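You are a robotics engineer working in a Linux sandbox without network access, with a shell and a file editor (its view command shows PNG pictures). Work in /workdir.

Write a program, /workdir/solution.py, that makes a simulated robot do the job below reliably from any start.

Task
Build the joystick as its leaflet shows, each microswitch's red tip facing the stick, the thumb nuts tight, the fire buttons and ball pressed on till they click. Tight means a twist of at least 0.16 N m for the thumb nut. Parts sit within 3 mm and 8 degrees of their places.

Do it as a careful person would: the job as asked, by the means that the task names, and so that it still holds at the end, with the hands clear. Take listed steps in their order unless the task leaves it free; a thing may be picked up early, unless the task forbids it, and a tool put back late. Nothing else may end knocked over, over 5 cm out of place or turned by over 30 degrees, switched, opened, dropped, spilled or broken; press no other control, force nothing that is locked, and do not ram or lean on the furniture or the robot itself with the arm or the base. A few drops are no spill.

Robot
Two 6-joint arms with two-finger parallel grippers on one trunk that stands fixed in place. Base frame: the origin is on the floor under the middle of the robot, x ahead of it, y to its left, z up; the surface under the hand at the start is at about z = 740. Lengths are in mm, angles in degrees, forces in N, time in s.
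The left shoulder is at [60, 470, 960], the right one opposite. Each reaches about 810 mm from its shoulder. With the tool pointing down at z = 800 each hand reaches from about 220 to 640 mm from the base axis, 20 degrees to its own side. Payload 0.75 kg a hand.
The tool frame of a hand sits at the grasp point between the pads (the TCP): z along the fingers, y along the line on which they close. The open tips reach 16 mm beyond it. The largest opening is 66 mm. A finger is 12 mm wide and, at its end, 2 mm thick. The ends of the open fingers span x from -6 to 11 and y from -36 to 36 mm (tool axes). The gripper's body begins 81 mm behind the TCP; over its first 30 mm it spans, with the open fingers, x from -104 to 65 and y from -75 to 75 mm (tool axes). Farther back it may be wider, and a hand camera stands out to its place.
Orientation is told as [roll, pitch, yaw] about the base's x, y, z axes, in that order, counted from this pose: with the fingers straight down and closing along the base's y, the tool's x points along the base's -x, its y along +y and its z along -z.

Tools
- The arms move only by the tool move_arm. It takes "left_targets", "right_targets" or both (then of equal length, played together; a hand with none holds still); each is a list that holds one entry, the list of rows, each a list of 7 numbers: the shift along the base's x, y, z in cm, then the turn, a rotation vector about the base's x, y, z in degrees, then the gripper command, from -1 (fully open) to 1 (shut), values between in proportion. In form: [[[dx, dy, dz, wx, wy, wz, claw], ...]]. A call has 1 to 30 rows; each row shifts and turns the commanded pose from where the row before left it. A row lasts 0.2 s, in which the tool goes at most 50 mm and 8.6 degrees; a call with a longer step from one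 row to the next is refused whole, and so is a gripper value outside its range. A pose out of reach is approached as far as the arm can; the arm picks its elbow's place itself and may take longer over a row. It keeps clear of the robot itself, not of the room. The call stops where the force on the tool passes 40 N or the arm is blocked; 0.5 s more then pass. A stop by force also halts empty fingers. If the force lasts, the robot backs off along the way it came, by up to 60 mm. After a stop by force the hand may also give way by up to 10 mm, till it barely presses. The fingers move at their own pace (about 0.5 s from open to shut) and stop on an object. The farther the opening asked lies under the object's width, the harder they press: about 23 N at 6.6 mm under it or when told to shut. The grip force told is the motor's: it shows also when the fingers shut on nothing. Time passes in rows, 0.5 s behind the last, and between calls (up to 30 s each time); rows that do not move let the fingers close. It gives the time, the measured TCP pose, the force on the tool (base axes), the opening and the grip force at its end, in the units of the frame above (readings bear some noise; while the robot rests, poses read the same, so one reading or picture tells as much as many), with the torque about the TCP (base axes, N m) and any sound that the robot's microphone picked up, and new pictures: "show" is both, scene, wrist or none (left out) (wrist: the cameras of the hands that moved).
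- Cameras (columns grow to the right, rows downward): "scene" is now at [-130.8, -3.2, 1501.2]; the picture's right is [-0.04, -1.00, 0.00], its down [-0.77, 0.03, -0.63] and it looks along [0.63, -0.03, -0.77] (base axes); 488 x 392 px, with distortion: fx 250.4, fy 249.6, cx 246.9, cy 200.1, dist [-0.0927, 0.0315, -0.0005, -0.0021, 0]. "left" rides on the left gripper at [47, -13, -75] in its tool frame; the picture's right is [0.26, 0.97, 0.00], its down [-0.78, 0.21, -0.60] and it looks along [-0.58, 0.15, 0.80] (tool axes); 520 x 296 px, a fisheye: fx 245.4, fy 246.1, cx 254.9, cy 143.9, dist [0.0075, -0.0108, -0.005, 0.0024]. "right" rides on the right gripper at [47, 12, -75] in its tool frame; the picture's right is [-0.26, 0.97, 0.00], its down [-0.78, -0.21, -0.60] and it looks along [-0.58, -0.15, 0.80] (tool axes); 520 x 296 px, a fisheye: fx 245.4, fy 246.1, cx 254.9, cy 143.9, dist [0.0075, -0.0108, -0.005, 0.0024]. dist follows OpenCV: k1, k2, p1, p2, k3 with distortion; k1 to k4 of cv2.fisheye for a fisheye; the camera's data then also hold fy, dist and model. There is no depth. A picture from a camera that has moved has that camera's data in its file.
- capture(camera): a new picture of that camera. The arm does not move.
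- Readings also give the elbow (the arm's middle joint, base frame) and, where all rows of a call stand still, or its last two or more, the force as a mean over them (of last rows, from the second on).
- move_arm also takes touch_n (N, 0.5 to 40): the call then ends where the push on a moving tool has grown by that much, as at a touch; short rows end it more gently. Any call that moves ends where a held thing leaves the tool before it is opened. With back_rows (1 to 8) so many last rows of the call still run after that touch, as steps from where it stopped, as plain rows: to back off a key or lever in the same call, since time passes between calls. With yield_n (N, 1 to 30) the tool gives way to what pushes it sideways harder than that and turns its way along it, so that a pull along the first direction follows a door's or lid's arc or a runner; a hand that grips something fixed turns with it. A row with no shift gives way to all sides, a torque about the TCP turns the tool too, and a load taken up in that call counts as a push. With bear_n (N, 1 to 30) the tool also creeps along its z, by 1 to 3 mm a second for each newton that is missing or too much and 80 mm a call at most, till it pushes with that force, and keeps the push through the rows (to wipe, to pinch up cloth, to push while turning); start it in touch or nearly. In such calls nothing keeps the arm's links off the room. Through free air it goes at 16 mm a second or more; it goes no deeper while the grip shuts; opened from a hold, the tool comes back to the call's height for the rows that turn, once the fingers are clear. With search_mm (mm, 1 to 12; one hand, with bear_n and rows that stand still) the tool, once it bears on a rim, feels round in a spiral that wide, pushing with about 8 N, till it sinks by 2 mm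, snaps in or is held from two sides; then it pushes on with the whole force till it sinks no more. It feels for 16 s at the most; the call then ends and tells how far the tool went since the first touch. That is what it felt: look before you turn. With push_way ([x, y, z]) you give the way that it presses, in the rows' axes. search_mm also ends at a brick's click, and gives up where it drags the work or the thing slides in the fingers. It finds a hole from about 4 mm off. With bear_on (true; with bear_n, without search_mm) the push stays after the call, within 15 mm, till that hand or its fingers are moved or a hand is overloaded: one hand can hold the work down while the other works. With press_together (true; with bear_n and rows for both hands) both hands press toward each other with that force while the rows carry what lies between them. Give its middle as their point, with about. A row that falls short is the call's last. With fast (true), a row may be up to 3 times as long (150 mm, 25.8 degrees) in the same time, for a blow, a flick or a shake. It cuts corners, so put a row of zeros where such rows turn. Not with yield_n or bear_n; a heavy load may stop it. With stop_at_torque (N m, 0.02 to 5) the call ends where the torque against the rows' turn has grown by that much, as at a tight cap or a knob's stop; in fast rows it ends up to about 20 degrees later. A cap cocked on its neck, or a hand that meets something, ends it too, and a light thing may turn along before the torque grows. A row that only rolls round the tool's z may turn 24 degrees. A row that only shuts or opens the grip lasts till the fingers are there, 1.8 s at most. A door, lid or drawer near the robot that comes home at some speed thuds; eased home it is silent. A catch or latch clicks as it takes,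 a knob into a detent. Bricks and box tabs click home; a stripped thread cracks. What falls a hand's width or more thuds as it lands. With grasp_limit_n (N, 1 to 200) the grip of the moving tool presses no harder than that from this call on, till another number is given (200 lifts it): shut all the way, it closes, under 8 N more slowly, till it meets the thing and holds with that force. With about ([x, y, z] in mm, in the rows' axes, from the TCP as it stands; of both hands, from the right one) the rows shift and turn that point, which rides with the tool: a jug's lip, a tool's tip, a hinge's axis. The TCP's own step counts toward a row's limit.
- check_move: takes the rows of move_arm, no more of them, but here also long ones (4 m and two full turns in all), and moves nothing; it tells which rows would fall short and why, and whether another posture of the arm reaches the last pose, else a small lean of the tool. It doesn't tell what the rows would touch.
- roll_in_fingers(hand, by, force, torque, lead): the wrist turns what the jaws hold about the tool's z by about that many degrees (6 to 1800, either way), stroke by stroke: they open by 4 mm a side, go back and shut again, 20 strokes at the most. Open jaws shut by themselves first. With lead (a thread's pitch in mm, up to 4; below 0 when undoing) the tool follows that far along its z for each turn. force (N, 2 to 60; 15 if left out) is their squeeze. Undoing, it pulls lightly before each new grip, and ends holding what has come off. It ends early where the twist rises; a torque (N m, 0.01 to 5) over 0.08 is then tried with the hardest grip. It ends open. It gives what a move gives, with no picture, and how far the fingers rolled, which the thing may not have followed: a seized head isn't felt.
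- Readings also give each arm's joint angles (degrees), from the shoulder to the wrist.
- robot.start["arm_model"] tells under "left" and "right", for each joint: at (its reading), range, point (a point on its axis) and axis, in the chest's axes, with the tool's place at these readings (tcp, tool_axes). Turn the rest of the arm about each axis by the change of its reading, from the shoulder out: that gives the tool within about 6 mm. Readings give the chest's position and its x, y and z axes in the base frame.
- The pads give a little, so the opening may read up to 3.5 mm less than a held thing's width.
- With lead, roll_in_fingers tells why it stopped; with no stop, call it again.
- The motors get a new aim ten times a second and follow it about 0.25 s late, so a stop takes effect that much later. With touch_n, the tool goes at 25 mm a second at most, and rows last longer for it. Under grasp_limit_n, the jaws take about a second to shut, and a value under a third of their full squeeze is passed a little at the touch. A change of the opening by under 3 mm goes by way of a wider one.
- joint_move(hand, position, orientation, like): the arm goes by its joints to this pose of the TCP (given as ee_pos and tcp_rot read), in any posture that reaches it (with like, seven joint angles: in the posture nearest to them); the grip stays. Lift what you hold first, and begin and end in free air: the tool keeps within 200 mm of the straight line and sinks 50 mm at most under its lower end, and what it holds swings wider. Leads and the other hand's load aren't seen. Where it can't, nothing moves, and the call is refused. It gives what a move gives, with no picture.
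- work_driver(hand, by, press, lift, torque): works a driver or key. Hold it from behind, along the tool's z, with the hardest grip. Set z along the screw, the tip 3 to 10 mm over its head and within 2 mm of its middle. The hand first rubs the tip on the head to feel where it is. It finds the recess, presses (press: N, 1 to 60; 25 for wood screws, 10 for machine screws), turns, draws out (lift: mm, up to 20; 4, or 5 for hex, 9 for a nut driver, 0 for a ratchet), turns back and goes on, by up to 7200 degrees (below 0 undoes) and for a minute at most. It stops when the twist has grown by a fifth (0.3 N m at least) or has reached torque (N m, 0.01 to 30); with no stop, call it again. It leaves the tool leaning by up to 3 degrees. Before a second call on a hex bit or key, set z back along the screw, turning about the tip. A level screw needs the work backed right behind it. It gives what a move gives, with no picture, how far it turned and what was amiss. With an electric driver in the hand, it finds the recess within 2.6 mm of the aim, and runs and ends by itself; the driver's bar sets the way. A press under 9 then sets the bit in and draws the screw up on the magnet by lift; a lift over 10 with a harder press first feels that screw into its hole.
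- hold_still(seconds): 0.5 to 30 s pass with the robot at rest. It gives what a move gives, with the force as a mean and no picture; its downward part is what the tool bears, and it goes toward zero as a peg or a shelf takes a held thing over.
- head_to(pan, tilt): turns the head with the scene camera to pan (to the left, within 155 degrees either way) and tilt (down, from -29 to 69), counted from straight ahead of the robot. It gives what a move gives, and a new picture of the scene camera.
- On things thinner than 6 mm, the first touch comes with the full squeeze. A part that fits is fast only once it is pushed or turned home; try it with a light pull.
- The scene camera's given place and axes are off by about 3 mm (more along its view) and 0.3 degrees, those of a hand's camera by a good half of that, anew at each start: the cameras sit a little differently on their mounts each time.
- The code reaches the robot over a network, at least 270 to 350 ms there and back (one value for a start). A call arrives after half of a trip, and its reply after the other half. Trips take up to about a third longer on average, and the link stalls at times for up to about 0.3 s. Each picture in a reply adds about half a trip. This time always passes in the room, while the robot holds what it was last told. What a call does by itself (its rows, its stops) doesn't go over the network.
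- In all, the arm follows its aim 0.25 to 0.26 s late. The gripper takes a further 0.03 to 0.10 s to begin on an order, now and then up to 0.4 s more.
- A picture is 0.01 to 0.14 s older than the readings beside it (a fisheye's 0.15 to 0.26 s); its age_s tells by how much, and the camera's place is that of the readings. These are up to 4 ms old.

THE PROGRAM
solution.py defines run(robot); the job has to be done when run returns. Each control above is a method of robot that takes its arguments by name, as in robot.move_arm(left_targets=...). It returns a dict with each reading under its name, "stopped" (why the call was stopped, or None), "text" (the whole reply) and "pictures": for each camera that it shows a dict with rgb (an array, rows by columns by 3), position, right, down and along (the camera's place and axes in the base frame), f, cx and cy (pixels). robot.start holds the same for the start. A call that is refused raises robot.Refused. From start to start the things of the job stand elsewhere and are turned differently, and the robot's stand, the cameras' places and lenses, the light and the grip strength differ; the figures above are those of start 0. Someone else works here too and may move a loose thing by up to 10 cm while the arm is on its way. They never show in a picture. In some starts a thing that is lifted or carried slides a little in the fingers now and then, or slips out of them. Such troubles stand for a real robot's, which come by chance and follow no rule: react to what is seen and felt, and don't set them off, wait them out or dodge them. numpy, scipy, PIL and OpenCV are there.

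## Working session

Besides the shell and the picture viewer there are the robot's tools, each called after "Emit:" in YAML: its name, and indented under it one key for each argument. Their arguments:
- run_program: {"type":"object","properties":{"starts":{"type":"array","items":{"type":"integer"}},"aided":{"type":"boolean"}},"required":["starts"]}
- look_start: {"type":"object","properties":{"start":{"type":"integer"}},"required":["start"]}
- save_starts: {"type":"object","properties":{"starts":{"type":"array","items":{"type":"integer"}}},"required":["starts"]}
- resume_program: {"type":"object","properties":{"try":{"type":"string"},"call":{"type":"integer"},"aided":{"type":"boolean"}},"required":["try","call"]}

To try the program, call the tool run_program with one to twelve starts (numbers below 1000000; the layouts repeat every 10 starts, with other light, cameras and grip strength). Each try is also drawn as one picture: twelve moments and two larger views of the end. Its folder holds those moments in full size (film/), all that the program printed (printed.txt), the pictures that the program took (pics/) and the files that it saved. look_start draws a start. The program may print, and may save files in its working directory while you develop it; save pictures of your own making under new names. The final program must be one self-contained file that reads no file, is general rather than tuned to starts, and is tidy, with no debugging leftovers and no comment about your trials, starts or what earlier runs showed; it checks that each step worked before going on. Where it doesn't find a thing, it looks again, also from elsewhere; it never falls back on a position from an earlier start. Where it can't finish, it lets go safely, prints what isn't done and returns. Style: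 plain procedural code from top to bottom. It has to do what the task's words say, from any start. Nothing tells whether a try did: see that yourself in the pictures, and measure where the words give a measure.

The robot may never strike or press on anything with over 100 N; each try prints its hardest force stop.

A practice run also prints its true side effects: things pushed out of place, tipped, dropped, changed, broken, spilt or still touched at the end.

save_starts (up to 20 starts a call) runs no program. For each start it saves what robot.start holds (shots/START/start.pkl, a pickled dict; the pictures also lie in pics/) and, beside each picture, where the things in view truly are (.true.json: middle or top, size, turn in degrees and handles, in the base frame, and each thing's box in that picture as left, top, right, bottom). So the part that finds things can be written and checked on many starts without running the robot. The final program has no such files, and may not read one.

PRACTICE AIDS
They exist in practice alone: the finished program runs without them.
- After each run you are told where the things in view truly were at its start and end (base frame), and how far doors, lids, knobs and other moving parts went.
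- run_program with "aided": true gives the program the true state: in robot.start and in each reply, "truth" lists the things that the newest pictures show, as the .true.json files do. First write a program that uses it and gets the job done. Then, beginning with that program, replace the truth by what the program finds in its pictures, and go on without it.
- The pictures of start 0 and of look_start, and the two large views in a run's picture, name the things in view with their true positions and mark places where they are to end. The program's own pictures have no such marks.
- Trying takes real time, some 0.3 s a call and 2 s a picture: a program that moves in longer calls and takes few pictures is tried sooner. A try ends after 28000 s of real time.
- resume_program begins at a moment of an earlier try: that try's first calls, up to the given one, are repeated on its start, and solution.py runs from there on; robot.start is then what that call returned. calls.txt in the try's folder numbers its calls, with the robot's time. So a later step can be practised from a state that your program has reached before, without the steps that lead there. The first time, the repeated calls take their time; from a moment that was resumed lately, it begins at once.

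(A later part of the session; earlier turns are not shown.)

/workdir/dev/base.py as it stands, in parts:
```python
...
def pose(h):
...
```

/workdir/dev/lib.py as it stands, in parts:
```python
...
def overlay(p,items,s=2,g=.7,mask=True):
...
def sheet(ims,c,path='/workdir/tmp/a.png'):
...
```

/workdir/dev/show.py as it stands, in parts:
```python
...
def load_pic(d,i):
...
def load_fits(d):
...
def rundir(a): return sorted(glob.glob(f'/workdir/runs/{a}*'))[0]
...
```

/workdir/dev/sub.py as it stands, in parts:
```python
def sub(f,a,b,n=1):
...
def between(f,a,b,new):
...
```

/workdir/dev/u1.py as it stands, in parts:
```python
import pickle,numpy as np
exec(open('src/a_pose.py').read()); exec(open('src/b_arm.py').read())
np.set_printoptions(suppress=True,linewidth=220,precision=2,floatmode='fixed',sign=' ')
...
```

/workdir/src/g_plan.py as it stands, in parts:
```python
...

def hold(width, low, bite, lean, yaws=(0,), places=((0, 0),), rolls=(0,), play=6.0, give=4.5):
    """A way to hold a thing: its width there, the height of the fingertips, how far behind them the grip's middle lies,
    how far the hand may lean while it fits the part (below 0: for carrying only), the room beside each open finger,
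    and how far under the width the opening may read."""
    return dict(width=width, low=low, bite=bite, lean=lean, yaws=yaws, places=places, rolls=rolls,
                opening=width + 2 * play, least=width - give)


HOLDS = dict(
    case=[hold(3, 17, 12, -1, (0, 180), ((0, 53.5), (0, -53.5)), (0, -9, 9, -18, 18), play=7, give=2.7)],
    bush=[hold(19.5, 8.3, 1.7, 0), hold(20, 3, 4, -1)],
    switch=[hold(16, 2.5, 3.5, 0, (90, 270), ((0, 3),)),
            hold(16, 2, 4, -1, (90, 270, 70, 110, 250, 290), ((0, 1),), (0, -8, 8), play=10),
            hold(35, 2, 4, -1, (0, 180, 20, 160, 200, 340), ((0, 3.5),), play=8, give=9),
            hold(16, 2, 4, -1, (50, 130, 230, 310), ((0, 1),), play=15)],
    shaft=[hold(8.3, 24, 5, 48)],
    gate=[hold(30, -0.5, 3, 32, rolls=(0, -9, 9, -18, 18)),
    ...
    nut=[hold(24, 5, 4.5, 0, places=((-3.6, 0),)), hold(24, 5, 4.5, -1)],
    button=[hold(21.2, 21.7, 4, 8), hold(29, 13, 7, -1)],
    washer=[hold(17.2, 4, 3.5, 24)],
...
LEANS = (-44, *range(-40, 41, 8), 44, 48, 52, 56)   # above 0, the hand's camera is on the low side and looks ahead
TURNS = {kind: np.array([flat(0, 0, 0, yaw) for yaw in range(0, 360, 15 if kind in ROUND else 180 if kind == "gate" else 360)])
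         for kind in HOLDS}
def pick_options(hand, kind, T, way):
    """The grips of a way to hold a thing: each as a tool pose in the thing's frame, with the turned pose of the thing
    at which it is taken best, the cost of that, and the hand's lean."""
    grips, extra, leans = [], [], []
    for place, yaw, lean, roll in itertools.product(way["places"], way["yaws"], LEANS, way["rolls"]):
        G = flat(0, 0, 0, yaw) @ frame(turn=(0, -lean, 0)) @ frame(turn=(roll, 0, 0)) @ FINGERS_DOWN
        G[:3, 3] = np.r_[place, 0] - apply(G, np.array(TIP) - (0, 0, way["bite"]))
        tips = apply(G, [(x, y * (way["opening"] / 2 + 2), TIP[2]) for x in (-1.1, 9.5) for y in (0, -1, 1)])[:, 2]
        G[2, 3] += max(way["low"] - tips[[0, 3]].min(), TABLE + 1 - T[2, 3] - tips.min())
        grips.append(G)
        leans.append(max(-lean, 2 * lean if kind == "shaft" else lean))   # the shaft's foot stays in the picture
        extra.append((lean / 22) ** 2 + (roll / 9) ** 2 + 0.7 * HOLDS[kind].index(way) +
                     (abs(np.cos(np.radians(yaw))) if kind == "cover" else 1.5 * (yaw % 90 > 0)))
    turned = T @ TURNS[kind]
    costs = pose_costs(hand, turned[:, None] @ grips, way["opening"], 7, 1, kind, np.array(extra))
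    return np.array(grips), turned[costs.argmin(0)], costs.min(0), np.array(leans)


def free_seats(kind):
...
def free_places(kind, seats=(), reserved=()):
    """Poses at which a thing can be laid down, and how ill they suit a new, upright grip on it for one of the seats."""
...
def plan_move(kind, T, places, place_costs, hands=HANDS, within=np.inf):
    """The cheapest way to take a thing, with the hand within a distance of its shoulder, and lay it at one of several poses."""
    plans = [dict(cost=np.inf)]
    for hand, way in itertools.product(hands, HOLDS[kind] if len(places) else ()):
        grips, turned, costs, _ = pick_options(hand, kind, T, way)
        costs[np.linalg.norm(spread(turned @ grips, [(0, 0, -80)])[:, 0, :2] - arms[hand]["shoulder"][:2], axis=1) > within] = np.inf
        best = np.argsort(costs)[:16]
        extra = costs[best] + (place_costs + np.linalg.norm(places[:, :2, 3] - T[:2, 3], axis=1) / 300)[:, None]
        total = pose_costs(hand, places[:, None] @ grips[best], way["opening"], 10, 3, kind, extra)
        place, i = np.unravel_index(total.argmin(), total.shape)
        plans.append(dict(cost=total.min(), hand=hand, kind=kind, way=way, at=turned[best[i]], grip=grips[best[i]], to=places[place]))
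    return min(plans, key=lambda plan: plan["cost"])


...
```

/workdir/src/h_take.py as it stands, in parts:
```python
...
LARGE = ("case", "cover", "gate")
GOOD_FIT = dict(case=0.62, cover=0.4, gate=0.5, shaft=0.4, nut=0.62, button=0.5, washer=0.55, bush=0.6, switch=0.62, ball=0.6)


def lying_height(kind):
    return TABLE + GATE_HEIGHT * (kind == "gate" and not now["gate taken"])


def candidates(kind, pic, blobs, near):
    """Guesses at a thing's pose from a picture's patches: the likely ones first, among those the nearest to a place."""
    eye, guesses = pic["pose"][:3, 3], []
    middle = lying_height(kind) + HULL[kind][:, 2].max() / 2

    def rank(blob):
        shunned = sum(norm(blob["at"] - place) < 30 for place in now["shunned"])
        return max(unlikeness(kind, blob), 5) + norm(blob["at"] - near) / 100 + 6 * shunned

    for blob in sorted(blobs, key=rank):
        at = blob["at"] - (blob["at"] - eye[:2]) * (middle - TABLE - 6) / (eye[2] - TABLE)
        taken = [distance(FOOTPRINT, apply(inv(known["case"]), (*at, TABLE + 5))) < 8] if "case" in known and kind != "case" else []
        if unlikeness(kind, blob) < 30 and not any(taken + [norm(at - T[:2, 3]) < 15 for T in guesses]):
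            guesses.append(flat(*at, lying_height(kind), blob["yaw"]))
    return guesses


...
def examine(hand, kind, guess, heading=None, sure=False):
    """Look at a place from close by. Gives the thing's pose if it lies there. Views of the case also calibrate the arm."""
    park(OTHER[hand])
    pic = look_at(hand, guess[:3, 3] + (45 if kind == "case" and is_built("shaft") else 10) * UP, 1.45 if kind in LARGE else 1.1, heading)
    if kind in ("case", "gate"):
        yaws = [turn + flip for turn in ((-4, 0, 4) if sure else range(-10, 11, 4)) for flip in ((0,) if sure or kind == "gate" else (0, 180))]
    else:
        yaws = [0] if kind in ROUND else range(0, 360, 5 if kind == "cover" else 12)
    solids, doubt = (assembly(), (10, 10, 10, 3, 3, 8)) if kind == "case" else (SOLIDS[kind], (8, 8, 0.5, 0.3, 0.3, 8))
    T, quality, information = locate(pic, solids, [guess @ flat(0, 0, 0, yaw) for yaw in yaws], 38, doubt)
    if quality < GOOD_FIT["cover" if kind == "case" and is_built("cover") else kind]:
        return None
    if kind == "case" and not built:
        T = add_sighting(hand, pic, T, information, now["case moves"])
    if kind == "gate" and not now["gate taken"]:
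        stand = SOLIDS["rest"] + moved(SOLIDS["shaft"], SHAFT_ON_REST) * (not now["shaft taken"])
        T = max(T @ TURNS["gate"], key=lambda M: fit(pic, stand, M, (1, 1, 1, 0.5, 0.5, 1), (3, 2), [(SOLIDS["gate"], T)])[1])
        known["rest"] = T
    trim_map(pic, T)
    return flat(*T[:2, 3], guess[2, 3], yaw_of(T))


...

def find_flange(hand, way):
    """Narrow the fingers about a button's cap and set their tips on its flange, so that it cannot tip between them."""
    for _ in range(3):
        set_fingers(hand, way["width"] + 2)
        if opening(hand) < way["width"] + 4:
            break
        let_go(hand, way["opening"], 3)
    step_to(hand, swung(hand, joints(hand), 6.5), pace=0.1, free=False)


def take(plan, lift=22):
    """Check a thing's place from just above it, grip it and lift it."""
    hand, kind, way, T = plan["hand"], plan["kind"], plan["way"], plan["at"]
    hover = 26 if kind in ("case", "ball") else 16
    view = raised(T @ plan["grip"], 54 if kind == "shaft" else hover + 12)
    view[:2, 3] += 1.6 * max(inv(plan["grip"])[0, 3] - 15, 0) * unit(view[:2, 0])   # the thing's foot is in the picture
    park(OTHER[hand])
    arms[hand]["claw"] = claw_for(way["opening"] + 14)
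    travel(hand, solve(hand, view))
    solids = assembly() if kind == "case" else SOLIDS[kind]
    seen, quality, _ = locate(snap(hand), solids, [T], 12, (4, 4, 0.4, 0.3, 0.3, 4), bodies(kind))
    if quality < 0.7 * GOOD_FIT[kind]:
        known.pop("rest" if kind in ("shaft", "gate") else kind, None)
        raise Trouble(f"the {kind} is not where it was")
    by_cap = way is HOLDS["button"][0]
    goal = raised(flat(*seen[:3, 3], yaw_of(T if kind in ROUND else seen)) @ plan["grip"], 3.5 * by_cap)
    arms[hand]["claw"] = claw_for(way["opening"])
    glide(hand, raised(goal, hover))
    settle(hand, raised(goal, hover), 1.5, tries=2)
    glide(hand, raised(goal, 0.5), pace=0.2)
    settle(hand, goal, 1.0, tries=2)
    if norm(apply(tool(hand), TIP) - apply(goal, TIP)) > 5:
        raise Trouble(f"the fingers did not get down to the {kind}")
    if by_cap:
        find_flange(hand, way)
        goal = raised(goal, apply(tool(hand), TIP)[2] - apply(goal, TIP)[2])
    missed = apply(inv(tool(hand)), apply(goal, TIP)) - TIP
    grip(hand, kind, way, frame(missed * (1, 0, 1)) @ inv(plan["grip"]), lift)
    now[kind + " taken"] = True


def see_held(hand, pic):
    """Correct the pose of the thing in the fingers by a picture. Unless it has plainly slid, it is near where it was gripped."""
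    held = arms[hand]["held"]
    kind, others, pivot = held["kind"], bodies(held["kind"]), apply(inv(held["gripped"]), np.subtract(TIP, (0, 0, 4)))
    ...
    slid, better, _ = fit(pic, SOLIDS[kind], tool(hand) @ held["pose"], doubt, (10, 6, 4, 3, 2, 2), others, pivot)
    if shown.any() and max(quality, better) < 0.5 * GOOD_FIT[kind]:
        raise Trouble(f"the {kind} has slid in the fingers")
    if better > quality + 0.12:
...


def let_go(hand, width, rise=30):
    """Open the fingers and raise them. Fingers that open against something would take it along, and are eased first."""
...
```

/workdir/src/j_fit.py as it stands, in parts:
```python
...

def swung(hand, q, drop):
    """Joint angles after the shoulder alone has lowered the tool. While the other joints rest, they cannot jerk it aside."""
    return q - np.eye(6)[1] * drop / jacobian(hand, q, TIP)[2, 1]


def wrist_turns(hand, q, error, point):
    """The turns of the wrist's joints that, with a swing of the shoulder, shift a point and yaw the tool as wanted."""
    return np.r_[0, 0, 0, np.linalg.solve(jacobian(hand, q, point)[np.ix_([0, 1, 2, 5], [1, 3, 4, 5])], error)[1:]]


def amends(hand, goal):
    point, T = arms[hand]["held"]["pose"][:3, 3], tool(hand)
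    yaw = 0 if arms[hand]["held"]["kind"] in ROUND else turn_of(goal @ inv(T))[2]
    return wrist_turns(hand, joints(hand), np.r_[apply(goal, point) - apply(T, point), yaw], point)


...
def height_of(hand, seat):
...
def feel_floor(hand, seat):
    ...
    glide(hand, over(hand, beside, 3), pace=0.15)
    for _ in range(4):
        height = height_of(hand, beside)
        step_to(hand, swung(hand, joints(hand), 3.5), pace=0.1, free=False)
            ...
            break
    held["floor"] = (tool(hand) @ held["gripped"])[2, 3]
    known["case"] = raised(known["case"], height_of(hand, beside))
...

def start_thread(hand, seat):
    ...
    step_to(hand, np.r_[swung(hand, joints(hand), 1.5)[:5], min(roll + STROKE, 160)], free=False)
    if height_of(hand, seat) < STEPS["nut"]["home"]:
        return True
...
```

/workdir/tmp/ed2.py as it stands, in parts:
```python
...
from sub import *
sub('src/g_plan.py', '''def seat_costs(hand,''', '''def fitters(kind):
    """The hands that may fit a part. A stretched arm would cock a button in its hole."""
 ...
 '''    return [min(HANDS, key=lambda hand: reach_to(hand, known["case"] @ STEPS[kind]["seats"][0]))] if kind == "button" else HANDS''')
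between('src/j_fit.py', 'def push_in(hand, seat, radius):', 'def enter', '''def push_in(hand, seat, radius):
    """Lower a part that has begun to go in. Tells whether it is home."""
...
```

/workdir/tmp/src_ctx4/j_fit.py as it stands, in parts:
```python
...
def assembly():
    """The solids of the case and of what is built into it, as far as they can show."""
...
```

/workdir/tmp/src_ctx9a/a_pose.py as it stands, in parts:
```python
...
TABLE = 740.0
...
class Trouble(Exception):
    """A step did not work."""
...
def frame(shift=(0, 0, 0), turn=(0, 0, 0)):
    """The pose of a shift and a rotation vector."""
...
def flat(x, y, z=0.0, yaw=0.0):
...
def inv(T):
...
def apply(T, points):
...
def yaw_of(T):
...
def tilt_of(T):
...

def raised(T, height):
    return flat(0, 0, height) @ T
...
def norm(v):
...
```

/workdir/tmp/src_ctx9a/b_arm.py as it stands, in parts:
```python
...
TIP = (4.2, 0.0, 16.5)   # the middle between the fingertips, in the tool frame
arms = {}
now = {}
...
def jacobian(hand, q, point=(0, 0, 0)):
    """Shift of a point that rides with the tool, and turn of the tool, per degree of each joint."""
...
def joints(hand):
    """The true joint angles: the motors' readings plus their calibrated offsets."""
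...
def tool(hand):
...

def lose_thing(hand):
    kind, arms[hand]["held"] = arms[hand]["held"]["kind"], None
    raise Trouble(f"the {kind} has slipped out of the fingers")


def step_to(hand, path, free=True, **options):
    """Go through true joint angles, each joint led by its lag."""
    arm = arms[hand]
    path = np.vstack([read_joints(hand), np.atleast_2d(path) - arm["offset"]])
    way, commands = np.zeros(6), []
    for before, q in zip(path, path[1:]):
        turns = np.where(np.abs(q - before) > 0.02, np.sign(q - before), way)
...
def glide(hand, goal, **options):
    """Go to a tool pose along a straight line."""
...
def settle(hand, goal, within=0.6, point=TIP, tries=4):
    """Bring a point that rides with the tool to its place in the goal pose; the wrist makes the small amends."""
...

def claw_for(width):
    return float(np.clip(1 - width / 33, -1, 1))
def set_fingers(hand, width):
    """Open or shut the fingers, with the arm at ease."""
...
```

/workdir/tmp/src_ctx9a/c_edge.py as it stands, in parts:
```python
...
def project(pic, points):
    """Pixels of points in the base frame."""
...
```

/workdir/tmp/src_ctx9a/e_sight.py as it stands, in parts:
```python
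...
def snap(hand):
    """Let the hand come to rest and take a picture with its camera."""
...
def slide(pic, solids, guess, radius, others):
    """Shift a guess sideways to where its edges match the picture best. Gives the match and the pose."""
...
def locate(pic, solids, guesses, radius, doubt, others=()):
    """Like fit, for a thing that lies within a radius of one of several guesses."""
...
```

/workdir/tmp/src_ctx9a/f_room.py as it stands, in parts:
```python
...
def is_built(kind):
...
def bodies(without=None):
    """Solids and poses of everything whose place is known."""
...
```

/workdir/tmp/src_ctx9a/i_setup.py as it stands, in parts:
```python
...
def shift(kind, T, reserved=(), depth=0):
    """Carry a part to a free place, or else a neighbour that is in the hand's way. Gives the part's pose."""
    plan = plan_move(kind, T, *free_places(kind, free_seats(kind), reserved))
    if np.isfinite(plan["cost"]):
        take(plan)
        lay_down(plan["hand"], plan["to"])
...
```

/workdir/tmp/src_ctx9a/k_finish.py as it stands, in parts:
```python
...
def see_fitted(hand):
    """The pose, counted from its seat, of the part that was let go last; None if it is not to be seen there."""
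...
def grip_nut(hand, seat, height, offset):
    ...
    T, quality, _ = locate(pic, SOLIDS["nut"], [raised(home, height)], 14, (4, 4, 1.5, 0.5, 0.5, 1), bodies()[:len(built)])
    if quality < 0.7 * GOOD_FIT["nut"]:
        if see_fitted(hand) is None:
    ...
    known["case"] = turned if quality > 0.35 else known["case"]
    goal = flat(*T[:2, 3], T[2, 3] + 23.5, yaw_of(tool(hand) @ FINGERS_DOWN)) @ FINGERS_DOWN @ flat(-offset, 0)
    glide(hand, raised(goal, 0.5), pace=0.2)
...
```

```bash
cd /workdir && cat > dev/qs.py <<'E'
import sys,glob,re,collections
import numpy as np
# best fit quality per examine, by kind and whether the truth is there
out=collections.defaultdict(list)
for d in sorted(sum((glob.glob('/workdir/runs/%s_*'%r) for r in sys.argv[1:]),[])):
    best={}
    for l in open(d+'/log.txt'):
        m=re.search(r'fit (p\d+) (\w+) q ([\d.]+)',l)
        if m:
            if best.get('p')!=m.group(1): best=dict(p=m.group(1),q=0)
            best['q']=max(best['q'],float(m.group(3)))
        m=re.search(r'examine (\w+) (\w+) \[([^\]]*)\] (None|\[[^\]]*\]) (.*)',l)
        if m:
            g=np.array(m.group(3).split(),float); t=eval(m.group(5))
            there=bool(t) and np.hypot(*(np.array(t[0][0][:2])-g[:2]))<(60 if m.group(2) in('case','cover') else 38)
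            out[m.group(2),there and t[0][2]<20].append((best['q'],d[-11:],best['p']))
for k,v in sorted(out.items()):
    v.sort(); q=np.array([x[0] for x in v])
    print(k,len(v),np.percentile(q,[0,5,25,50,95,100]).round(2), v[:3] if k[1] else v[-3:])
E
python3 dev/qs.py 043 044 045 046 | cut -c1-230; cat dev/show.py | head -40
```

```text
('ball', True) 34 [0.98 1.   1.   1.   1.   1.  ] [(0.98, '046_start30', 'p145'), (0.99, '043_start10', 'p150'), (1.0, '/045_start4', 'p18')]
('bush', True) 52 [0.71 0.75 0.82 0.86 0.9  0.92] [(0.71, '046_start39', 'p39'), (0.73, '/044_start3', 'p32'), (0.74, '044_start29', 'p39')]
('button', np.False_) 109 [0.04 0.1  0.22 0.28 0.4  0.5 ] [(0.42, '044_start25', 'p90'), (0.45, '044_start25', 'p104'), (0.5, '044_start25', 'p152')]
('button', True) 117 [0.81 0.84 0.89 0.91 0.97 0.99] [(0.81, '046_start33', 'p131'), (0.81, '046_start39', 'p124'), (0.81, '046_start39', 'p133')]
('case', np.False_) 1 [0.11 0.11 0.11 0.11 0.11 0.11] [(0.11, '046_start32', 'p37')]
('case', True) 709 [0.3  0.73 0.79 0.82 0.91 0.94] [(0.3, '043_start21', 'p12'), (0.32, '043_start11', 'p12'), (0.32, '044_start11', 'p12')]
('cover', np.False_) 1 [0.17 0.17 0.17 0.17 0.17 0.17] [(0.17, '046_start36', 'p93')]
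('cover', True) 50 [0.58 0.62 0.67 0.7  0.81 0.86] [(0.58, '045_start12', 'p39'), (0.59, '/045_start1', 'p42'), (0.62, '043_start12', 'p87')]
('gate', True) 79 [0.81 0.87 0.89 0.94 1.   1.  ] [(0.81, '046_start33', 'p16'), (0.82, '/044_start3', 'p16'), (0.83, '/045_start3', 'p16')]
('nut', np.False_) 61 [0.24 0.29 0.39 0.46 0.61 0.67] [(0.62, '046_start32', 'p143'), (0.64, '046_start32', 'p123'), (0.67, '046_start32', 'p128')]
('nut', True) 71 [0.69 0.76 0.87 0.92 0.97 0.98] [(0.69, '043_start25', 'p109'), (0.71, '043_start17', 'p108'), (0.72, '046_start38', 'p114')]
('switch', np.False_) 26 [0.22 0.24 0.26 0.28 0.38 0.43] [(0.38, '043_start10', 'p64'), (0.38, '043_start28', 'p60'), (0.43, '046_start37', 'p58')]
('switch', True) 129 [0.64 0.74 0.85 0.89 0.93 0.96] [(0.64, '046_start31', 'p55'), (0.66, '046_start35', 'p45'), (0.68, '043_start21', 'p48')]
('washer', np.False_) 2 [0.   0.01 0.04 0.08 0.16 0.17] [(0, '046_start33', 'p149'), (0.17, '046_start33', 'p150')]
('washer', True) 21 [0.84 0.84 0.86 0.86 0.9  0.92] [(0.84, '043_start21', 'p147'), (0.84, '046_start37', 'p138'), (0.85, '043_start26', 'p140')]
"""show.py RUN ids... : pictures with the last fit of each kind overlaid"""
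from lib import *
import argparse,os
def load_pic(d,i):
    p=pickle.load(open(f'{d}/dbg/p{i:03d}.pkl','rb')); p['smooth']=cv2.GaussianBlur(p['rgb'].astype(np.float32),(0,0),.6); return p
def load_fits(d):
    out=[]
    if not os.path.exists(f'{d}/dbg/fits.pkl'): return out
    f=open(f'{d}/dbg/fits.pkl','rb')
    while True:
        try: out.append(pickle.load(f))
        except EOFError: return out
def rundir(a): return sorted(glob.glob(f'/workdir/runs/{a}*'))[0]
if __name__=='__main__':
    a=argparse.ArgumentParser(); a.add_argument('d'); a.add_argument('n',nargs='+',type=int); a.add_argument('-s',type=float,default=1.3); a.add_argument('-c',type=int,default=3); a.add_argument('-r',default=None); a.add_argument('-raw',action='store_true'); a.add_argument('-both',action='store_true')
    a=a.parse_args(); d=rundir(a.d); F=load_fits(d); ims=[]
    for i in a.n:
        p=load_pic(d,i); best={}
        for f in F:
            if f['id']==i and (f['kind'] not in best or f['q']>best[f['kind']]['q']): best[f['kind']]=f
        for raw in ([True,False] if a.both else [a.raw]):
            im=overlay(p,[] if raw else [(f['solids'],f['T']) for f in best.values()],a.s,mask=False)
            if a.r: x0,y0,x1,y1=[int(int(v)*a.s) for v in a.r.split(',')]; im=im[y0:y1,x0:x1]
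            if p['camera']!='scene': im=im[::-1,::-1].copy()
            cv2.putText(im,f"p{i} "+' '.join('%s %.2f'%(k,f['q']) for k,f in best.items()),(3,14),0,.5,(0,255,255),1); ims.append(im)
    sheet(ims,min(a.c,len(ims)))
```

```bash
cd /workdir/dev && cat lib.py | head -40; python3 show.py 046_start32 122 123 127 132 139 143 -raw -c 3 -s 1.2
```

```text
import glob,pickle,json,sys
for f in sorted(glob.glob('/workdir/src/[a-z]_*.py')): exec(compile(open(f).read(),f,'exec'))
np.set_printoptions(suppress=True,linewidth=220,precision=2)
class Fake: pass
def load_start(s):
    Fake.start=pickle.load(open(f'/workdir/shots/{s}/start.pkl','rb')); now.update(robot=Fake,reply=Fake.start)
    for h in HANDS: set_up_arm(h)
def truth(s): return json.load(open(f'/workdir/shots/{s}/pics/000_scene.true.json'))['things']
def overlay(p,items,s=2,g=.7,mask=True):
    im=(255*(p['rgb'][:,:,::-1]/255.)**g).astype(np.uint8); im=cv2.resize(im,None,fx=s,fy=s,interpolation=cv2.INTER_CUBIC)
    if mask: cv2.drawContours(im,cv2.findContours(cv2.resize(p['free'],None,fx=s,fy=s,interpolation=cv2.INTER_NEAREST),cv2.RETR_LIST,cv2.CHAIN_APPROX_NONE)[0],-1,(255,0,0),1)
    for k,(solids,T) in enumerate(items):
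        e=visible_edges(p,solids,T,[it for j,it in enumerate(items) if j!=k],1.5)
        if e is None: continue
        for u in project(p,apply(T,e[0])): cv2.circle(im,tuple((((u+.5)*s-.5)*16).round().astype(int)),14,[(0,255,0),(255,0,255),(0,255,255),(255,255,0)][k%4],-1,cv2.LINE_AA,4)
    return im
def sheet(ims,c,path='/workdir/tmp/a.png'):
    h=max(i.shape[0] for i in ims); w=max(i.shape[1] for i in ims); ims=[cv2.copyMakeBorder(i,0,h-i.shape[0],0,w-i.shape[1],0) for i in ims]
    while len(ims)%c: ims.append(ims[0]*0)
    cv2.imwrite(path,np.vstack([np.hstack(ims[i:i+c]) for i in range(0,len(ims),c)]))
```

View /workdir/tmp/a.png

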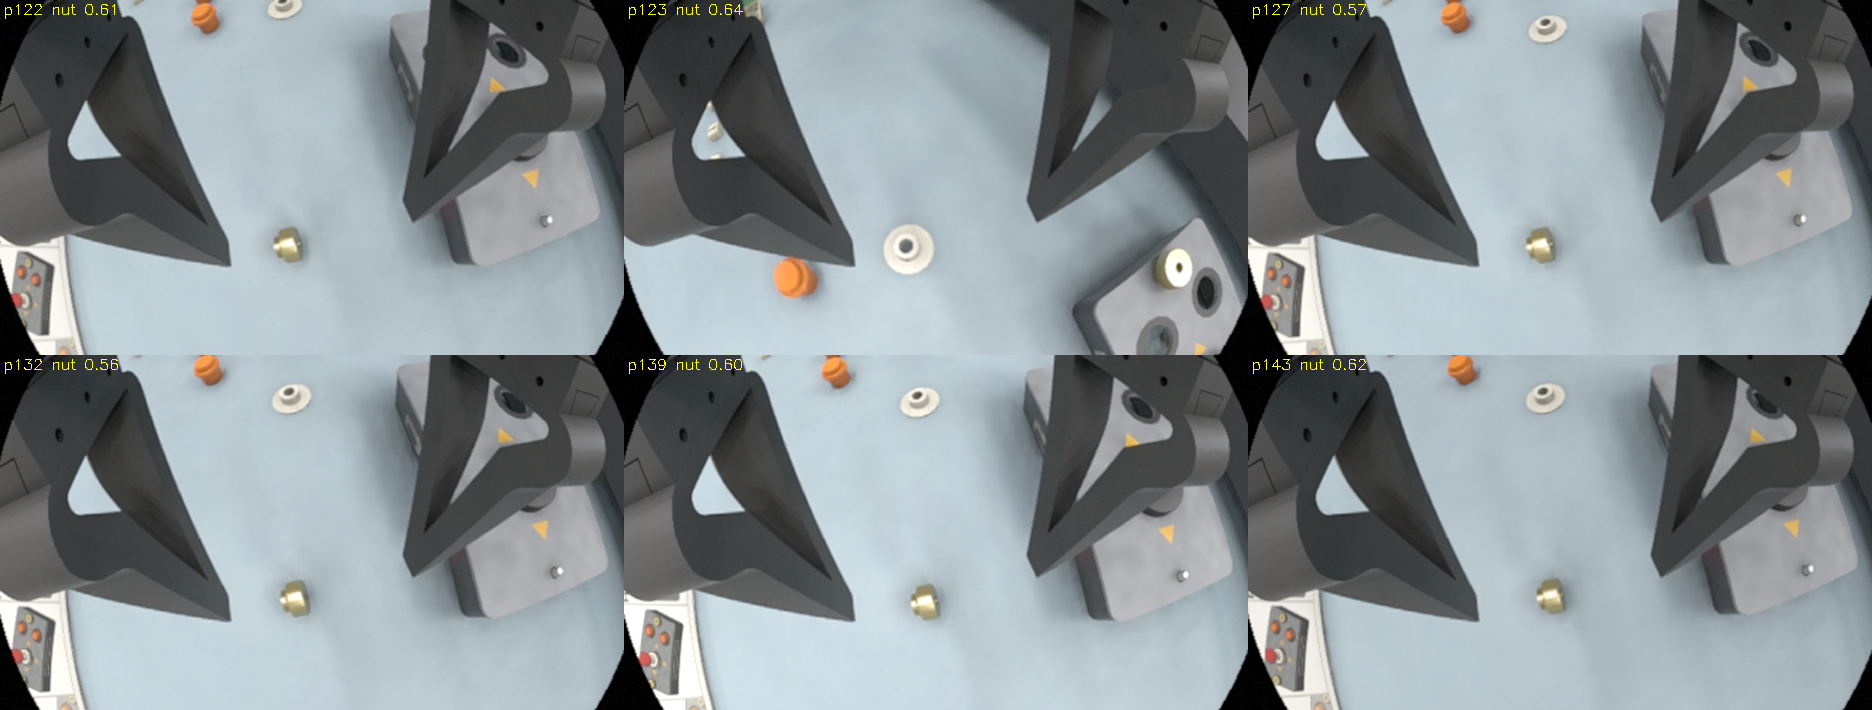

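```bash
cd /workdir/dev && cat > t_ly.py <<'E'
from show import *
import time
def lying(kind,at,yaw,tilt):
    T=flat(*at,0,yaw)@frame(turn=(0,tilt,0))@flat(0,0,-HULL[kind][:,2].max()/2)
    return raised(T,TABLE-apply(T,HULL[kind])[:,2].min())
S=[dict(s,weight=1.0) for s in SOLIDS['nut']]
ims=[]
def test(run,i,show=True):
    d=rundir(run); F=[f for f in load_fits(d) if f['id']==i and f['kind']=='nut']; p=load_pic(d,i); f=max(F,key=lambda f:f['q']); at=f['T'][:2,3]
    t=time.time()
    T,q,_=locate(p,S,[lying('nut',at,y,90) for y in range(0,360,20)],10,(0.5,8,8,12,1,0.3))
    qs=sorted([(round(fit(p,S,slide(p,S,lying('nut',at,y,90),10,())[1],(0.5,8,8,12,1,.3),(7,5,3,2,2))[1],2),y) for y in range(0,360,30)])[::-1][:4]
    U,q2,_=locate(p,S,[lying('nut',at,0,180)],10,(8,8,.5,.3,.3,8))
    W,q3,_=locate(p,SOLIDS['washer'],[flat(*at,TABLE)],10,(8,8,.5,.3,.3,8))
    print(run,i,'up %.2f lying %.2f over %.2f washer %.2f'%(f['q'],q,q2,q3),T[:3,3],T[:3,2],qs,[ (t['centre'],t['yaw'],t['tilt']) for t in p['truth'] or [] if 'nut' in t['name'] and norm(np.array(t['centre'][:2])-at)<30])
    if show:
        im=overlay(p,[(S,T)],4,mask=False); u=(project(p,apply(T,(0,0,8)))*4).astype(int); ims.append(im[max(u[1]-110,0):u[1]+110,max(u[0]-110,0):u[0]+110])
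for i in (122,123,127,128,132,139,143,144): test('046_start32',i)
for r,i in (('043_start25',109),('043_start17',108),('046_start38',114)): test(r,i)
sheet(ims,6)
E
python3 t_ly.py | cut -c1-260
```

```text
046_start32 122 up 0.61 lying 0.88 over 0.62 washer 0.18 [455.46  -8.33 751.82] [-1.    0.06 -0.01] [(np.float64(0.88), 180), (np.float64(0.68), 0), (np.float64(0.66), 240), (np.float64(0.59), 120)] [([445.0, -12.0, 752.0], 85.0, 90)]
046_start32 123 up 0.64 lying 0.53 over 0.63 washer 0.84 [ 395.55 -231.03  751.68] [ 0.2  -0.98 -0.01] [(np.float64(0.67), 180), (np.float64(0.55), 270), (np.float64(0.55), 60), (np.float64(0.55), 30)] []
046_start32 127 up 0.57 lying 0.92 over 0.64 washer 0.18 [455.5   -8.35 751.79] [-1.    0.06 -0.  ] [(np.float64(0.92), 180), (np.float64(0.66), 150), (np.float64(0.62), 270), (np.float64(0.62), 0)] [([445.0, -12.0, 752.0], 85.0, 90)]
046_start32 128 up 0.67 lying 0.52 over 0.67 washer 0.86 [ 400.74 -203.96  751.82] [-0.22  0.98 -0.  ] [(np.float64(0.57), 30), (np.float64(0.54), 90), (np.float64(0.53), 60), (np.float64(0.52), 180)] []
046_start32 132 up 0.56 lying 0.93 over 0.62 washer 0.18 [455.32  -8.46 751.75] [-1.    0.07 -0.02] [(np.float64(0.93), 180), (np.float64(0.62), 0), (np.float64(0.61), 240), (np.float64(0.6), 90)] [([445.0, -12.0, 752.0], 85.0, 90)]
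046_start32 139 up 0.60 lying 0.90 over 0.62 washer 0.13 [455.52  -8.32 751.72] [-1.    0.06 -0.  ] [(np.float64(0.9), 180), (np.float64(0.68), 90), (np.float64(0.64), 270), (np.float64(0.6), 240)] [([445.0, -12.0, 752.0], 85.0, 90)]
046_start32 143 up 0.62 lying 0.89 over 0.60 washer 0.21 [455.45  -8.51 751.82] [-1.    0.07 -0.01] [(np.float64(0.89), 180), (np.float64(0.66), 0), (np.float64(0.59), 90), (np.float64(0.55), 240)] [([445.0, -12.0, 752.0], 85.0, 90)]
046_start32 144 up 0.50 lying 0.80 over 0.43 washer 0.13 [455.6   -8.43 752.23] [-1.    0.07 -0.01] [(np.float64(0.8), 180), (np.float64(0.46), 120), (np.float64(0.39), 210), (np.float64(0.38), 270)] [([445.0, -12.0, 752.0], 85.0, 90)]
043_start25 109 up 0.69 lying 0.61 over 0.91 washer 0.19 [473.46  -1.02 751.68] [ 0.46 -0.89  0.  ] [(np.float64(0.64), 210), (np.float64(0.63), 120), (np.float64(0.61), 300), (np.float64(0.6), 330)] [([478.0, -10.0, 747.0], 134.0, 0)]
043_start17 108 up 0.71 lying 0.62 over 0.88 washer 0.25 [ 502.89 -238.16  751.57] [-1.   -0.07 -0.  ] [(np.float64(0.62), 180), (np.float64(0.61), 0), (np.float64(0.56), 330), (np.float64(0.56), 240)] [([495.0, -237.0, 747.0], 53.0, 0)]
046_start38 114 up 0.72 lying 0.50 over 0.76 washer 0.22 [538.65 -42.54 751.49] [-0.45  0.89  0.01] [(np.float64(0.63), 210), (np.float64(0.55), 0), (np.float64(0.53), 90), (np.float64(0.51), 150)] [([538.0, -27.0, 747.0], -54.0, 0)]
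```

View /workdir/tmp/a.png

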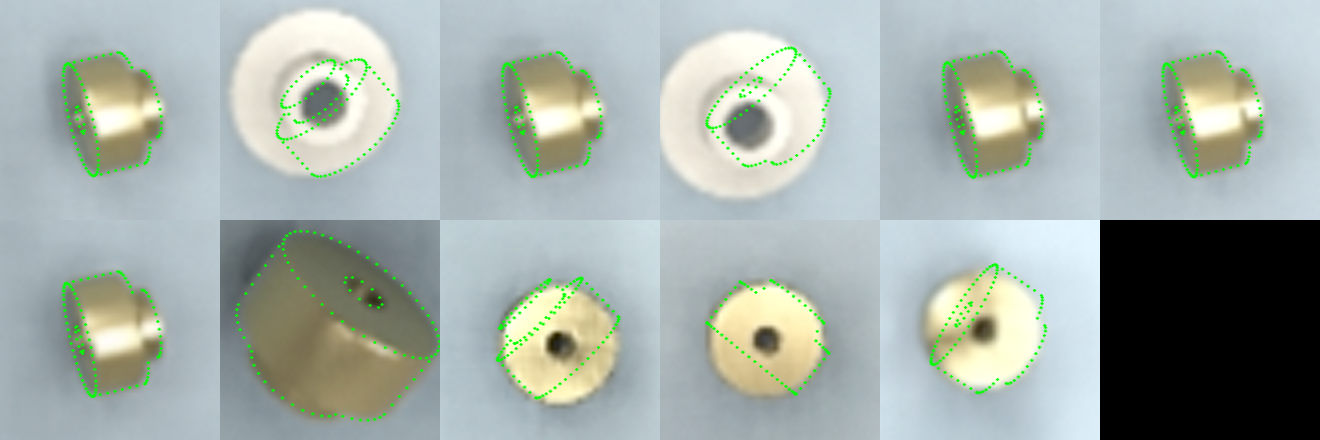

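```bash
cd /workdir && cp -r src tmp/src_ctx10a && cd dev && cat > ed1.py <<'E'
from sub import *
# touch_down / swung live with the arm
sub('src/j_fit.py','''def swung(hand, q, drop):
    """Joint angles after the shoulder alone has lowered the tool. While the other joints rest, they cannot jerk it aside."""
    return q - np.eye(6)[1] * drop / jacobian(hand, q, TIP)[2, 1]


''','')
sub('src/b_arm.py','''def claw_for(width):''','''def swung(hand, q, drop):
    """Joint angles after the shoulder alone has lowered the tool. While the other joints rest, they cannot jerk it aside."""
    return q - np.eye(6)[1] * drop / jacobian(hand, q, TIP)[2, 1]


def touch_down(hand):
    """Lower the tool till it rests on something, and so stays farther behind than a sticking joint would."""
    start, height = joints(hand), apply(tool(hand), TIP)[2]
    for drop in np.arange(6.5, 22, 2.5):
        step_to(hand, swung(hand, start, drop), pace=0.1, free=False)
        if apply(tool(hand), TIP)[2] > height - drop + 4.2:
            return


def claw_for(width):''')
between('src/j_fit.py','''    for _ in range(4):
        height = height_of(hand, beside)''','''    held["floor"] = ''','''    touch_down(hand)
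''')
sub('src/j_fit.py','''    if height_of(hand, seat) < STEPS["nut"]["home"]:''','''    if 2.5 < height_of(hand, seat) < STEPS["nut"]["home"]:''')
between('src/k_finish.py','''    if quality < 0.7 * GOOD_FIT["nut"]:''','''    goal = flat(*T[:2, 3], T[2, 3] + 23.5''','''    under = flat(*(T - home)[:2, 3]) @ known["case"]
    turned, match, _ = fit(pic, assembly(), under, (0.3, 0.3, 0.1, 0.1, 0.1, 3), pivot=seat[:3, 3])
    if quality < 0.7 * GOOD_FIT["nut"] or match < 0.27:
        if see_fitted(hand) is None:
            built.pop()
            now["unchecked"] = None
        raise Trouble("the nut is not where it was")
    known["case"] = turned if match > 0.35 else under
''')
# slid but still held
between('src/b_arm.py','def lose_thing(hand):','def step_to','''def lose_thing(hand):
    """The grip has given way. If the fingers are not shut, they have caught the thing at a narrower place."""
    held = arms[hand]["held"]
    if 3 < opening(hand) < held["way"]["least"]:
        held["way"] = dict(held["way"], least=3)
        raise Trouble(f"the {held['kind']} has slid in the fingers")
    arms[hand]["held"] = None
    raise Trouble(f"the {held['kind']} has slipped out of the fingers")


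''')
# ledges
between('src/g_plan.py','def hold(','HOLDS = dict(','''def hold(width, low, bite, lean, yaws=(0,), places=((0, 0),), rolls=(0,), play=6.0, give=4.5, ledge=None):
    """A way to hold a thing: its width there, the height of the fingertips, how far behind them the grip's middle lies,
    how far the hand may lean while it fits the part (below 0: for carrying only), the room beside each open finger,
    how far under the width the opening may read, and the height of a ledge that the fingertips feel for first."""
    return dict(width=width, low=low, bite=bite, lean=lean, yaws=yaws, places=places, rolls=rolls, ledge=ledge,
                opening=width + 2 * play, least=width - give)


''')
sub('src/g_plan.py','hold(8.3, 24, 5, 48)','hold(8.3, 24, 5, 48, ledge=18)')
sub('src/g_plan.py','hold(21.2, 21.7, 4, 8)','hold(21.2, 21.7, 4, 8, ledge=21.7)')
between('src/h_take.py','def find_flange','def take(','''def feel_ledge(hand, way, width):
    """Narrow the fingers to a width above a part's ledge, and set their tips on it."""
    for _ in range(3):
        set_fingers(hand, width)
        if opening(hand) < width + 2:
            break
        let_go(hand, way["opening"], 3)
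    touch_down(hand)


''')
between('src/h_take.py','''    seen, quality, _ = locate(snap(hand), solids, [T], 12''','''    missed = apply(''','''    doubt = (0.4, 4, 4, 4, 0.3, 0.3) if has_fallen(T) else (4, 4, 0.4, 0.3, 0.3, 4)
    seen, quality, _ = locate(snap(hand), solids, [T], 12, doubt, bodies(kind))
    if quality < 0.7 * GOOD_FIT[kind]:
        known.pop("rest" if kind in ("shaft", "gate") else kind, None)
        raise Trouble(f"the {kind} is not where it was")
    seen = frame((seen - T)[:3, 3]) @ T if kind in ROUND else flat(*seen[:3, 3], yaw_of(seen))
    goal = raised(seen @ plan["grip"], way["ledge"] + 3.5 - way["low"] if way["ledge"] else 0)
    arms[hand]["claw"] = claw_for(way["opening"])
    glide(hand, raised(goal, hover))
    settle(hand, raised(goal, hover), 1.5, tries=2)
    glide(hand, raised(goal, 0.5), pace=0.2)
    settle(hand, goal, 1.0, tries=2)
    if norm(apply(tool(hand), TIP) - apply(goal, TIP)) > 5:
        raise Trouble(f"the fingers did not get down to the {kind}")
    if way["ledge"]:   # it tells the height of the grip, and a button cannot tip between fingers that rest on it
        feel_ledge(hand, way, way["width"] + (2 if kind == "button" else 5))
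        goal = raised(goal, apply(tool(hand), TIP)[2] - apply(goal, TIP)[2] + way["low"] - way["ledge"])
        if way["low"] > way["ledge"]:
            settle(hand, goal, 1.0, tries=2)
''')
sub('src/h_take.py','''max(quality, better) < 0.5 * GOOD_FIT[kind]:''','''max(quality, better) < (0.25 if kind == "washer" else 0.5) * GOOD_FIT[kind]:''')
# fallen parts
sub('src/h_take.py','''def candidates(kind''','''def see_fallen(pic, kind, place):
    """The pose of a part that lies on its side near a place, if one does."""
    T = frame(turn=(0, FALLEN[kind], 0)) @ flat(0, 0, -HULL[kind][:, 2].max() / 2)
    guesses = [flat(*place, TABLE - apply(T, HULL[kind])[:, 2].min(), yaw) @ T for yaw in range(0, 360, 20)]
    T, quality, _ = locate(pic, [dict(s, weight=1) for s in SOLIDS[kind]], guesses, 38, (0.5, 8, 8, 12, 1, 0.3))
    return T if quality > 0.75 else None


def candidates(kind''')
sub('src/h_take.py','''def lying_height(kind):''','''def resting_height(kind):''')
sub('src/h_take.py','lying_height(kind)','resting_height(kind)',0)
sub('src/h_take.py','''ball=0.6)
''','''ball=0.6)
FALLEN = dict(nut=90, button=80)   # the tilt of a part that lies on its side
''')
sub('src/h_take.py','''    if quality < GOOD_FIT["cover" if kind == "case" and is_built("cover") else kind]:
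        return None
''','''    fallen = see_fallen(pic, kind, guess[:2, 3]) if kind in FALLEN and quality < 0.75 else None
    if fallen is not None or quality < GOOD_FIT["cover" if kind == "case" and is_built("cover") else kind]:
        return fallen
    if kind == "nut" and locate(pic, SOLIDS["washer"], [T], 8, doubt)[1] > quality:
        return None
''')
sub('src/a_pose.py','''def raised(T, height):''','''def has_fallen(T):
    return tilt_of(T) > 45


def raised(T, height):''')
sub('src/g_plan.py','''itertools.product(way["places"], way["yaws"], LEANS, way["rolls"]):''','''itertools.product(way["places"], way["yaws"], FALLEN_LEANS if has_fallen(T) else LEANS, way["rolls"]):''')
sub('src/g_plan.py','''TURNS = {kind''','''FALLEN_LEANS = (-126, -108, -90, -72, -56, -44, -40, -36, 44, 48, 52, 56, 72, 90, 108, 126)
TURNS = {kind''')
sub('src/g_plan.py','''    turned = T @ TURNS[kind]
''','''    turned = np.array([M for M in T @ TURNS[kind] if abs(M[2, 1]) < 0.13])   # the fingers close level
''')
sub('src/g_plan.py','''    for hand, way in itertools.product(hands, HOLDS[kind] if len(places) else ()):''','''    ways = HOLDS[kind][-1:] if has_fallen(T) else HOLDS[kind]
    for hand, way in itertools.product(hands, ways if len(places) else ()):''')
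between('src/i_setup.py','''    """Carry a part to a free place''','''    if np.isfinite(plan["cost"]):
        take(plan)''','''    """Stand a part on a free place, or else move a neighbour that is in the hand's way. Gives the part's pose.
    A fallen part that the hand cannot stand up is first laid with its top toward the robot."""
    places, costs = free_places(kind, free_seats(kind), reserved)
    plan = plan_move(kind, T, places, costs)
    if has_fallen(T) and not np.isfinite(plan["cost"]):
        places = places @ inv(flat(*T[:2, 3], TABLE)) @ T
        plan = plan_move(kind, T, places, costs + 6 * places[:, 0, 2] + np.abs(places[:, 0, 3] - 420) / 30)
''')
E
python3 ed1.py && cat sim.py
```

```text
"""sim.py first count : the planner on random layouts, with perfect arms and eyes"""
import lib; from lib import *
from plan import state
import multiprocessing as mp, time, traceback, os
KEY=[block(0,0,9,9,0,11,GREY)]
S=dict(SOLIDS,key=KEY); H=dict(HULL,key=hull_points(KEY))
BOX=dict(case=(360,610,-100,170),cover=(590,655,-380,-95),rest=(480,635,115,345),bush=(330,645,-105,285),switch=(335,705,-50,520),washer=(335,680,-290,40),nut=(295,670,-410,110),button=(350,680,-450,195),ball=(295,475,-220,40))
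def ring(k,T): return apply(T,H[k]*(1,1,0))*(1,1,0)
def gap(k,T,k2,T2):
    a,b=ring(k,T)[:,:2],cv2.convexHull(ring(k2,T2)[:,:2].astype(np.float32))
    if norm(T[:2,3]-T2[:2,3])>260: return 99
    a=cv2.convexHull(a.astype(np.float32)); 
    return min(min(-cv2.pointPolygonTest(q,tuple(map(float,p)),True) for p in r[:,0]) for q,r in ((a,b),(b,a)))
def layout(rng):
    W=[('key',flat(480+55*i,-318-80*j,TABLE,0)) for i in range(2) for j in range(rng.integers(0,2),3)] if rng.random()<.5 else []
    for k in ['rest','cover','case','bush']+['switch']*4+['washer','nut','button','nut','button','ball']:
        for _ in range(3000):
            x0,x1,y0,y1=BOX[k]; yaw=rng.uniform(-110,-55) if k=='rest' else rng.uniform(-20,20)+rng.choice([-90,90]) if k=='cover' else rng.uniform(0,360)
            T=flat(rng.uniform(x0,x1),rng.uniform(y0,y1),TABLE+18*(k=='rest'),yaw)
            if k=='cover': T=T@flat(-18,0)
            if min(reach_to(h,T) for h in HANDS)<(730 if k not in('case','rest','cover') else 690) and all(gap(k,T,*w)>24 for w in W): break
        W.append((k,T))
        if k=='rest': W+=[('gate',T),('shaft',T@SHAFT_ON_REST)]
    return W
def one(seed,verbose=False):
    rng=np.random.default_rng(seed); state('038_start10',200); head=now['scene']; W=layout(rng); known.clear(); built.clear(); sightings[:]=[0,0]; L=[]
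    now.update({'shunned':[],'lifting range':LIFTING_RANGE,'gate taken':False,'shaft taken':False,'unchecked':None}); [now.pop(k,0) for k in ('case was','rest was')]
    Q={}
    for h in HANDS: arms[h]['offset']=np.clip(rng.normal(size=6)*[1,1.3,1.3,1.3,1.3,2.5],-2.7,2.7); Q[h]=parking(h); arms[h]['held']=None
    def say(s):
        L.append(s)
        if verbose: print(s)
    def things(): return W+[(k,T@seat) for kk,T in W if kk=='case' for k,seat in built]
    def tv(pic,corner,size,cell):
        shape=np.round(np.array(size)/cell).astype(int); v=dict(corner=np.array(corner),cell=cell,seen=np.ones(shape,bool),pic=pic); m=np.zeros(shape,np.uint8)
        if pic is not head:
            X,Y=np.indices(shape)*cell+np.reshape(corner,(2,1,1)); v['seen']=sample(pic['free'],project(pic,np.stack([X,Y,0*X+746],-1)))==255
        for k,T in things():
            if pic is head or norm(T[:2,3]-pic['pose'][:2,3])<330:
                for s in S[k]: m|=silhouette(pic,v,apply(T,hull_points([s])))
        v['masks']=dict(any=(cv2.dilate(m,np.ones((3,3) if pic is head else (1,1),np.uint8))>0)&v['seen']); return v
    def blobs(view,hidden=None):
        eye=view['pic']['pose'][:3,3]; out=[]
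        for k,T in W:
            if k in LOOKS:
                z=T[2,3]+H[k][:,2].max()/2; u=LOOKS[k][0]
                out.append(dict(at=eye[:2]+(T[:2,3]-eye[:2])*(746-eye[2])/(z-eye[2]),yaw=yaw_of(T),looks=np.r_[np.log(u[:2]),u[2:]]))
        return out
    free={h:next(p['free'] for p in (pickle.load(open(f,'rb')) for f in sorted(glob.glob('/workdir/runs/038_start10/dbg/p0[01]*'))) if p['camera']==h and p['width']>60) for h in HANDS}
    cam=pickle.load(open('/workdir/runs/038_start10/dbg/p001.pkl','rb'))
    def dev(c): return head if c=='scene' else dict(cam,pose=forward(c,Q[c])@arms[c]['mount'],free=free[c])
    def nearest(k,T): return min((i for i,w in enumerate(W) if w[0]==k),key=lambda i:norm(W[i][1][:2,3]-T[:2,3]),default=None)
    def examine_(hand,kind,guess,heading=None,sure=False):
        pic=look_at(hand,guess[:3,3]+10*UP,1.45 if kind in LARGE else 1.1,heading); i=nearest(kind,guess)
        if i is None or norm(W[i][1][:2,3]-guess[:2,3])>38: say('miss '+kind); return None
        if kind=='gate' and not now['gate taken']: known['rest']=W[i][1]
        trim_map(pic,W[i][1]); return W[i][1]
    def clear(hand,T,width,skip=None):
        P=apply(T,np.vstack(hand_points(width))); c=min((distance(S[k],apply(inv(M),P)).min(),k) for j,(k,M) in enumerate(W) if j!=skip)
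        if c[0]<1: say('TOUCH %s %.0f'%c[::-1])
    def take_(plan,lift=22):
        i=nearest(plan['kind'],plan['at']); h=plan['hand']; T=plan['at']@plan['grip']; clear(h,T,plan['way']['opening'],i); Q[h]=solve(h,T)
        say('%s%s:%.0f'%('' if 'to' not in plan else 'move-' if lift else 'drag-',plan['kind'],plan['cost'])); W.pop(i); now[plan['kind']+' taken']=True
        arms[h]['held']=dict(kind=plan['kind'],way=plan['way'],pose=inv(plan['grip']))
    def down(hand,place):
        k=arms[hand]['held']['kind']; g=min((gap(k,place,*w),w[0]) for w in W); clear(hand,place@inv(arms[hand]['held']['pose']),arms[hand]['held']['way']['opening'])
        if g[0]<3: say('ON %s %.0f'%g[::-1])
        verbose and print('@',place[:2,3].round(),[(kk,T[:2,3].round()) for kk,T in W if kk in ('case',g[1]) and g[0]<3]); W.append((k,place)); arms[hand]['held']=None
    def put(hand):
        held=arms[hand]['held']; turned,costs=seat_costs(hand,held['kind'],free_seats(held['kind']),inv(held['pose'])[None])
        built.append((held['kind'],turned[costs.argmin()])); arms[hand]['held']=None; now['unchecked']=dict(hand=hand)
    def glide_(hand,goal,**k): Q[hand]=solve(hand,goal)
    def let(hand,*a): down(hand,(lambda T:flat(*T[:2,3],TABLE,yaw_of(T)))(forward(hand,Q[hand])@arms[hand]['held']['pose']))
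    for n,f in dict(top_view=tv,blobs_in=blobs,develop=dev,snap=dev,call=lambda *a,**k:0,joints=lambda h:Q[h],travel=lambda h,q,**k:Q.update({h:q}),examine=examine_,take=take_,lay_down=down,put_in=put,glide=glide_,let_go=let,
        bring_home=lambda h:now.update(unchecked=None),study_case=lambda *a:0,see_case=lambda *a:0,check_grip=lambda h:0,locate=lambda p,s,g,*a:(W[nearest('case',g[0])][1],1,0),print=lambda s:say('!'+s[17:])).items():
        REAL.setdefault(n,getattr(lib,n,print)); setattr(lib,n,f)
    try:
        persist(get_ready)
        for kind in STEPS: persist(build_in,kind)
        ok=True
    except Trouble as t: say('FAIL %s'%t); ok=False
    except Exception: say('FAIL '+traceback.format_exc()[-400:]); ok=False
    if verbose:
        draw(W); k=L[-1].split()[-1][:-1] if L[-1][-1]=='.' else L[-1].split()[-1]
        for kk,T in W:
            if kk==k and not ok:
                for hand in HANDS:
                  for way in HOLDS[k]:
                    g,t,c,l=pick_options(hand,k,T,way); poses=(T@TURNS[k])[:,None]@g; okk=np.isfinite(posture_cost(hand,solve(hand,poses)))
                    if not okk.any(): continue
                    b,u=(spread(poses[okk],pts) for pts in hand_points(way['opening'])); room=room_at(b,k).min(-1,initial=99); br=np.minimum(room_at(u,k),u[...,2]-TABLE).min(-1,initial=99)
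                    print(hand,T[:2,3],'reach %.0f'%reach_to(hand,T),'cost %.1f'%c.min(),'postures',okk.sum(),'blade ok',(room>1).sum(),'bulk ok',(br>3).sum(),'best bulk %.1f'%br.max(),'both',((room>1)&(br>3)).sum())
    for n,f in REAL.items(): setattr(lib,n,f)
    return seed,ok,L
REAL={}
def draw(W):
    im=np.where(now['clutter'],120,40).astype(np.uint8); im=cv2.cvtColor(cv2.resize(im,None,fx=2,fy=2,interpolation=0),cv2.COLOR_GRAY2BGR)
    for k,T in W: cv2.polylines(im,[cv2.convexHull((ring(k,T)[:,:2]-AREA[0])[:,::-1].astype(np.int32))],True,(0,255,0))
    im=im[::-1,::-1].copy()
    for k,T in W: cv2.putText(im,k,(int(620-T[1,3]),int(735-T[0,3])),0,.4,(0,255,255))
    sheet([im],1)
if __name__=='__main__':
    if len(sys.argv)==2: one(int(sys.argv[1]),True); sys.exit()
    cv2.setNumThreads(1); t=time.time()
    with mp.Pool(os.cpu_count()) as p: R=p.map(one,range(int(sys.argv[1]),int(sys.argv[1])+int(sys.argv[2])),1)
    for s,ok,L in R:
        odd=[l for l in L if l[0] in '!FTOm' and l[:4]!='move']
        if odd: print(s,'|'.join(dict.fromkeys(odd))[:420])
    print('ok',sum(r[1] for r in R),'of',len(R),'moves %.1f'%np.mean([sum(l[:5] in('move-','drag-') for l in r[2]) for r in R]),'%.0fs'%(time.time()-t))
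```

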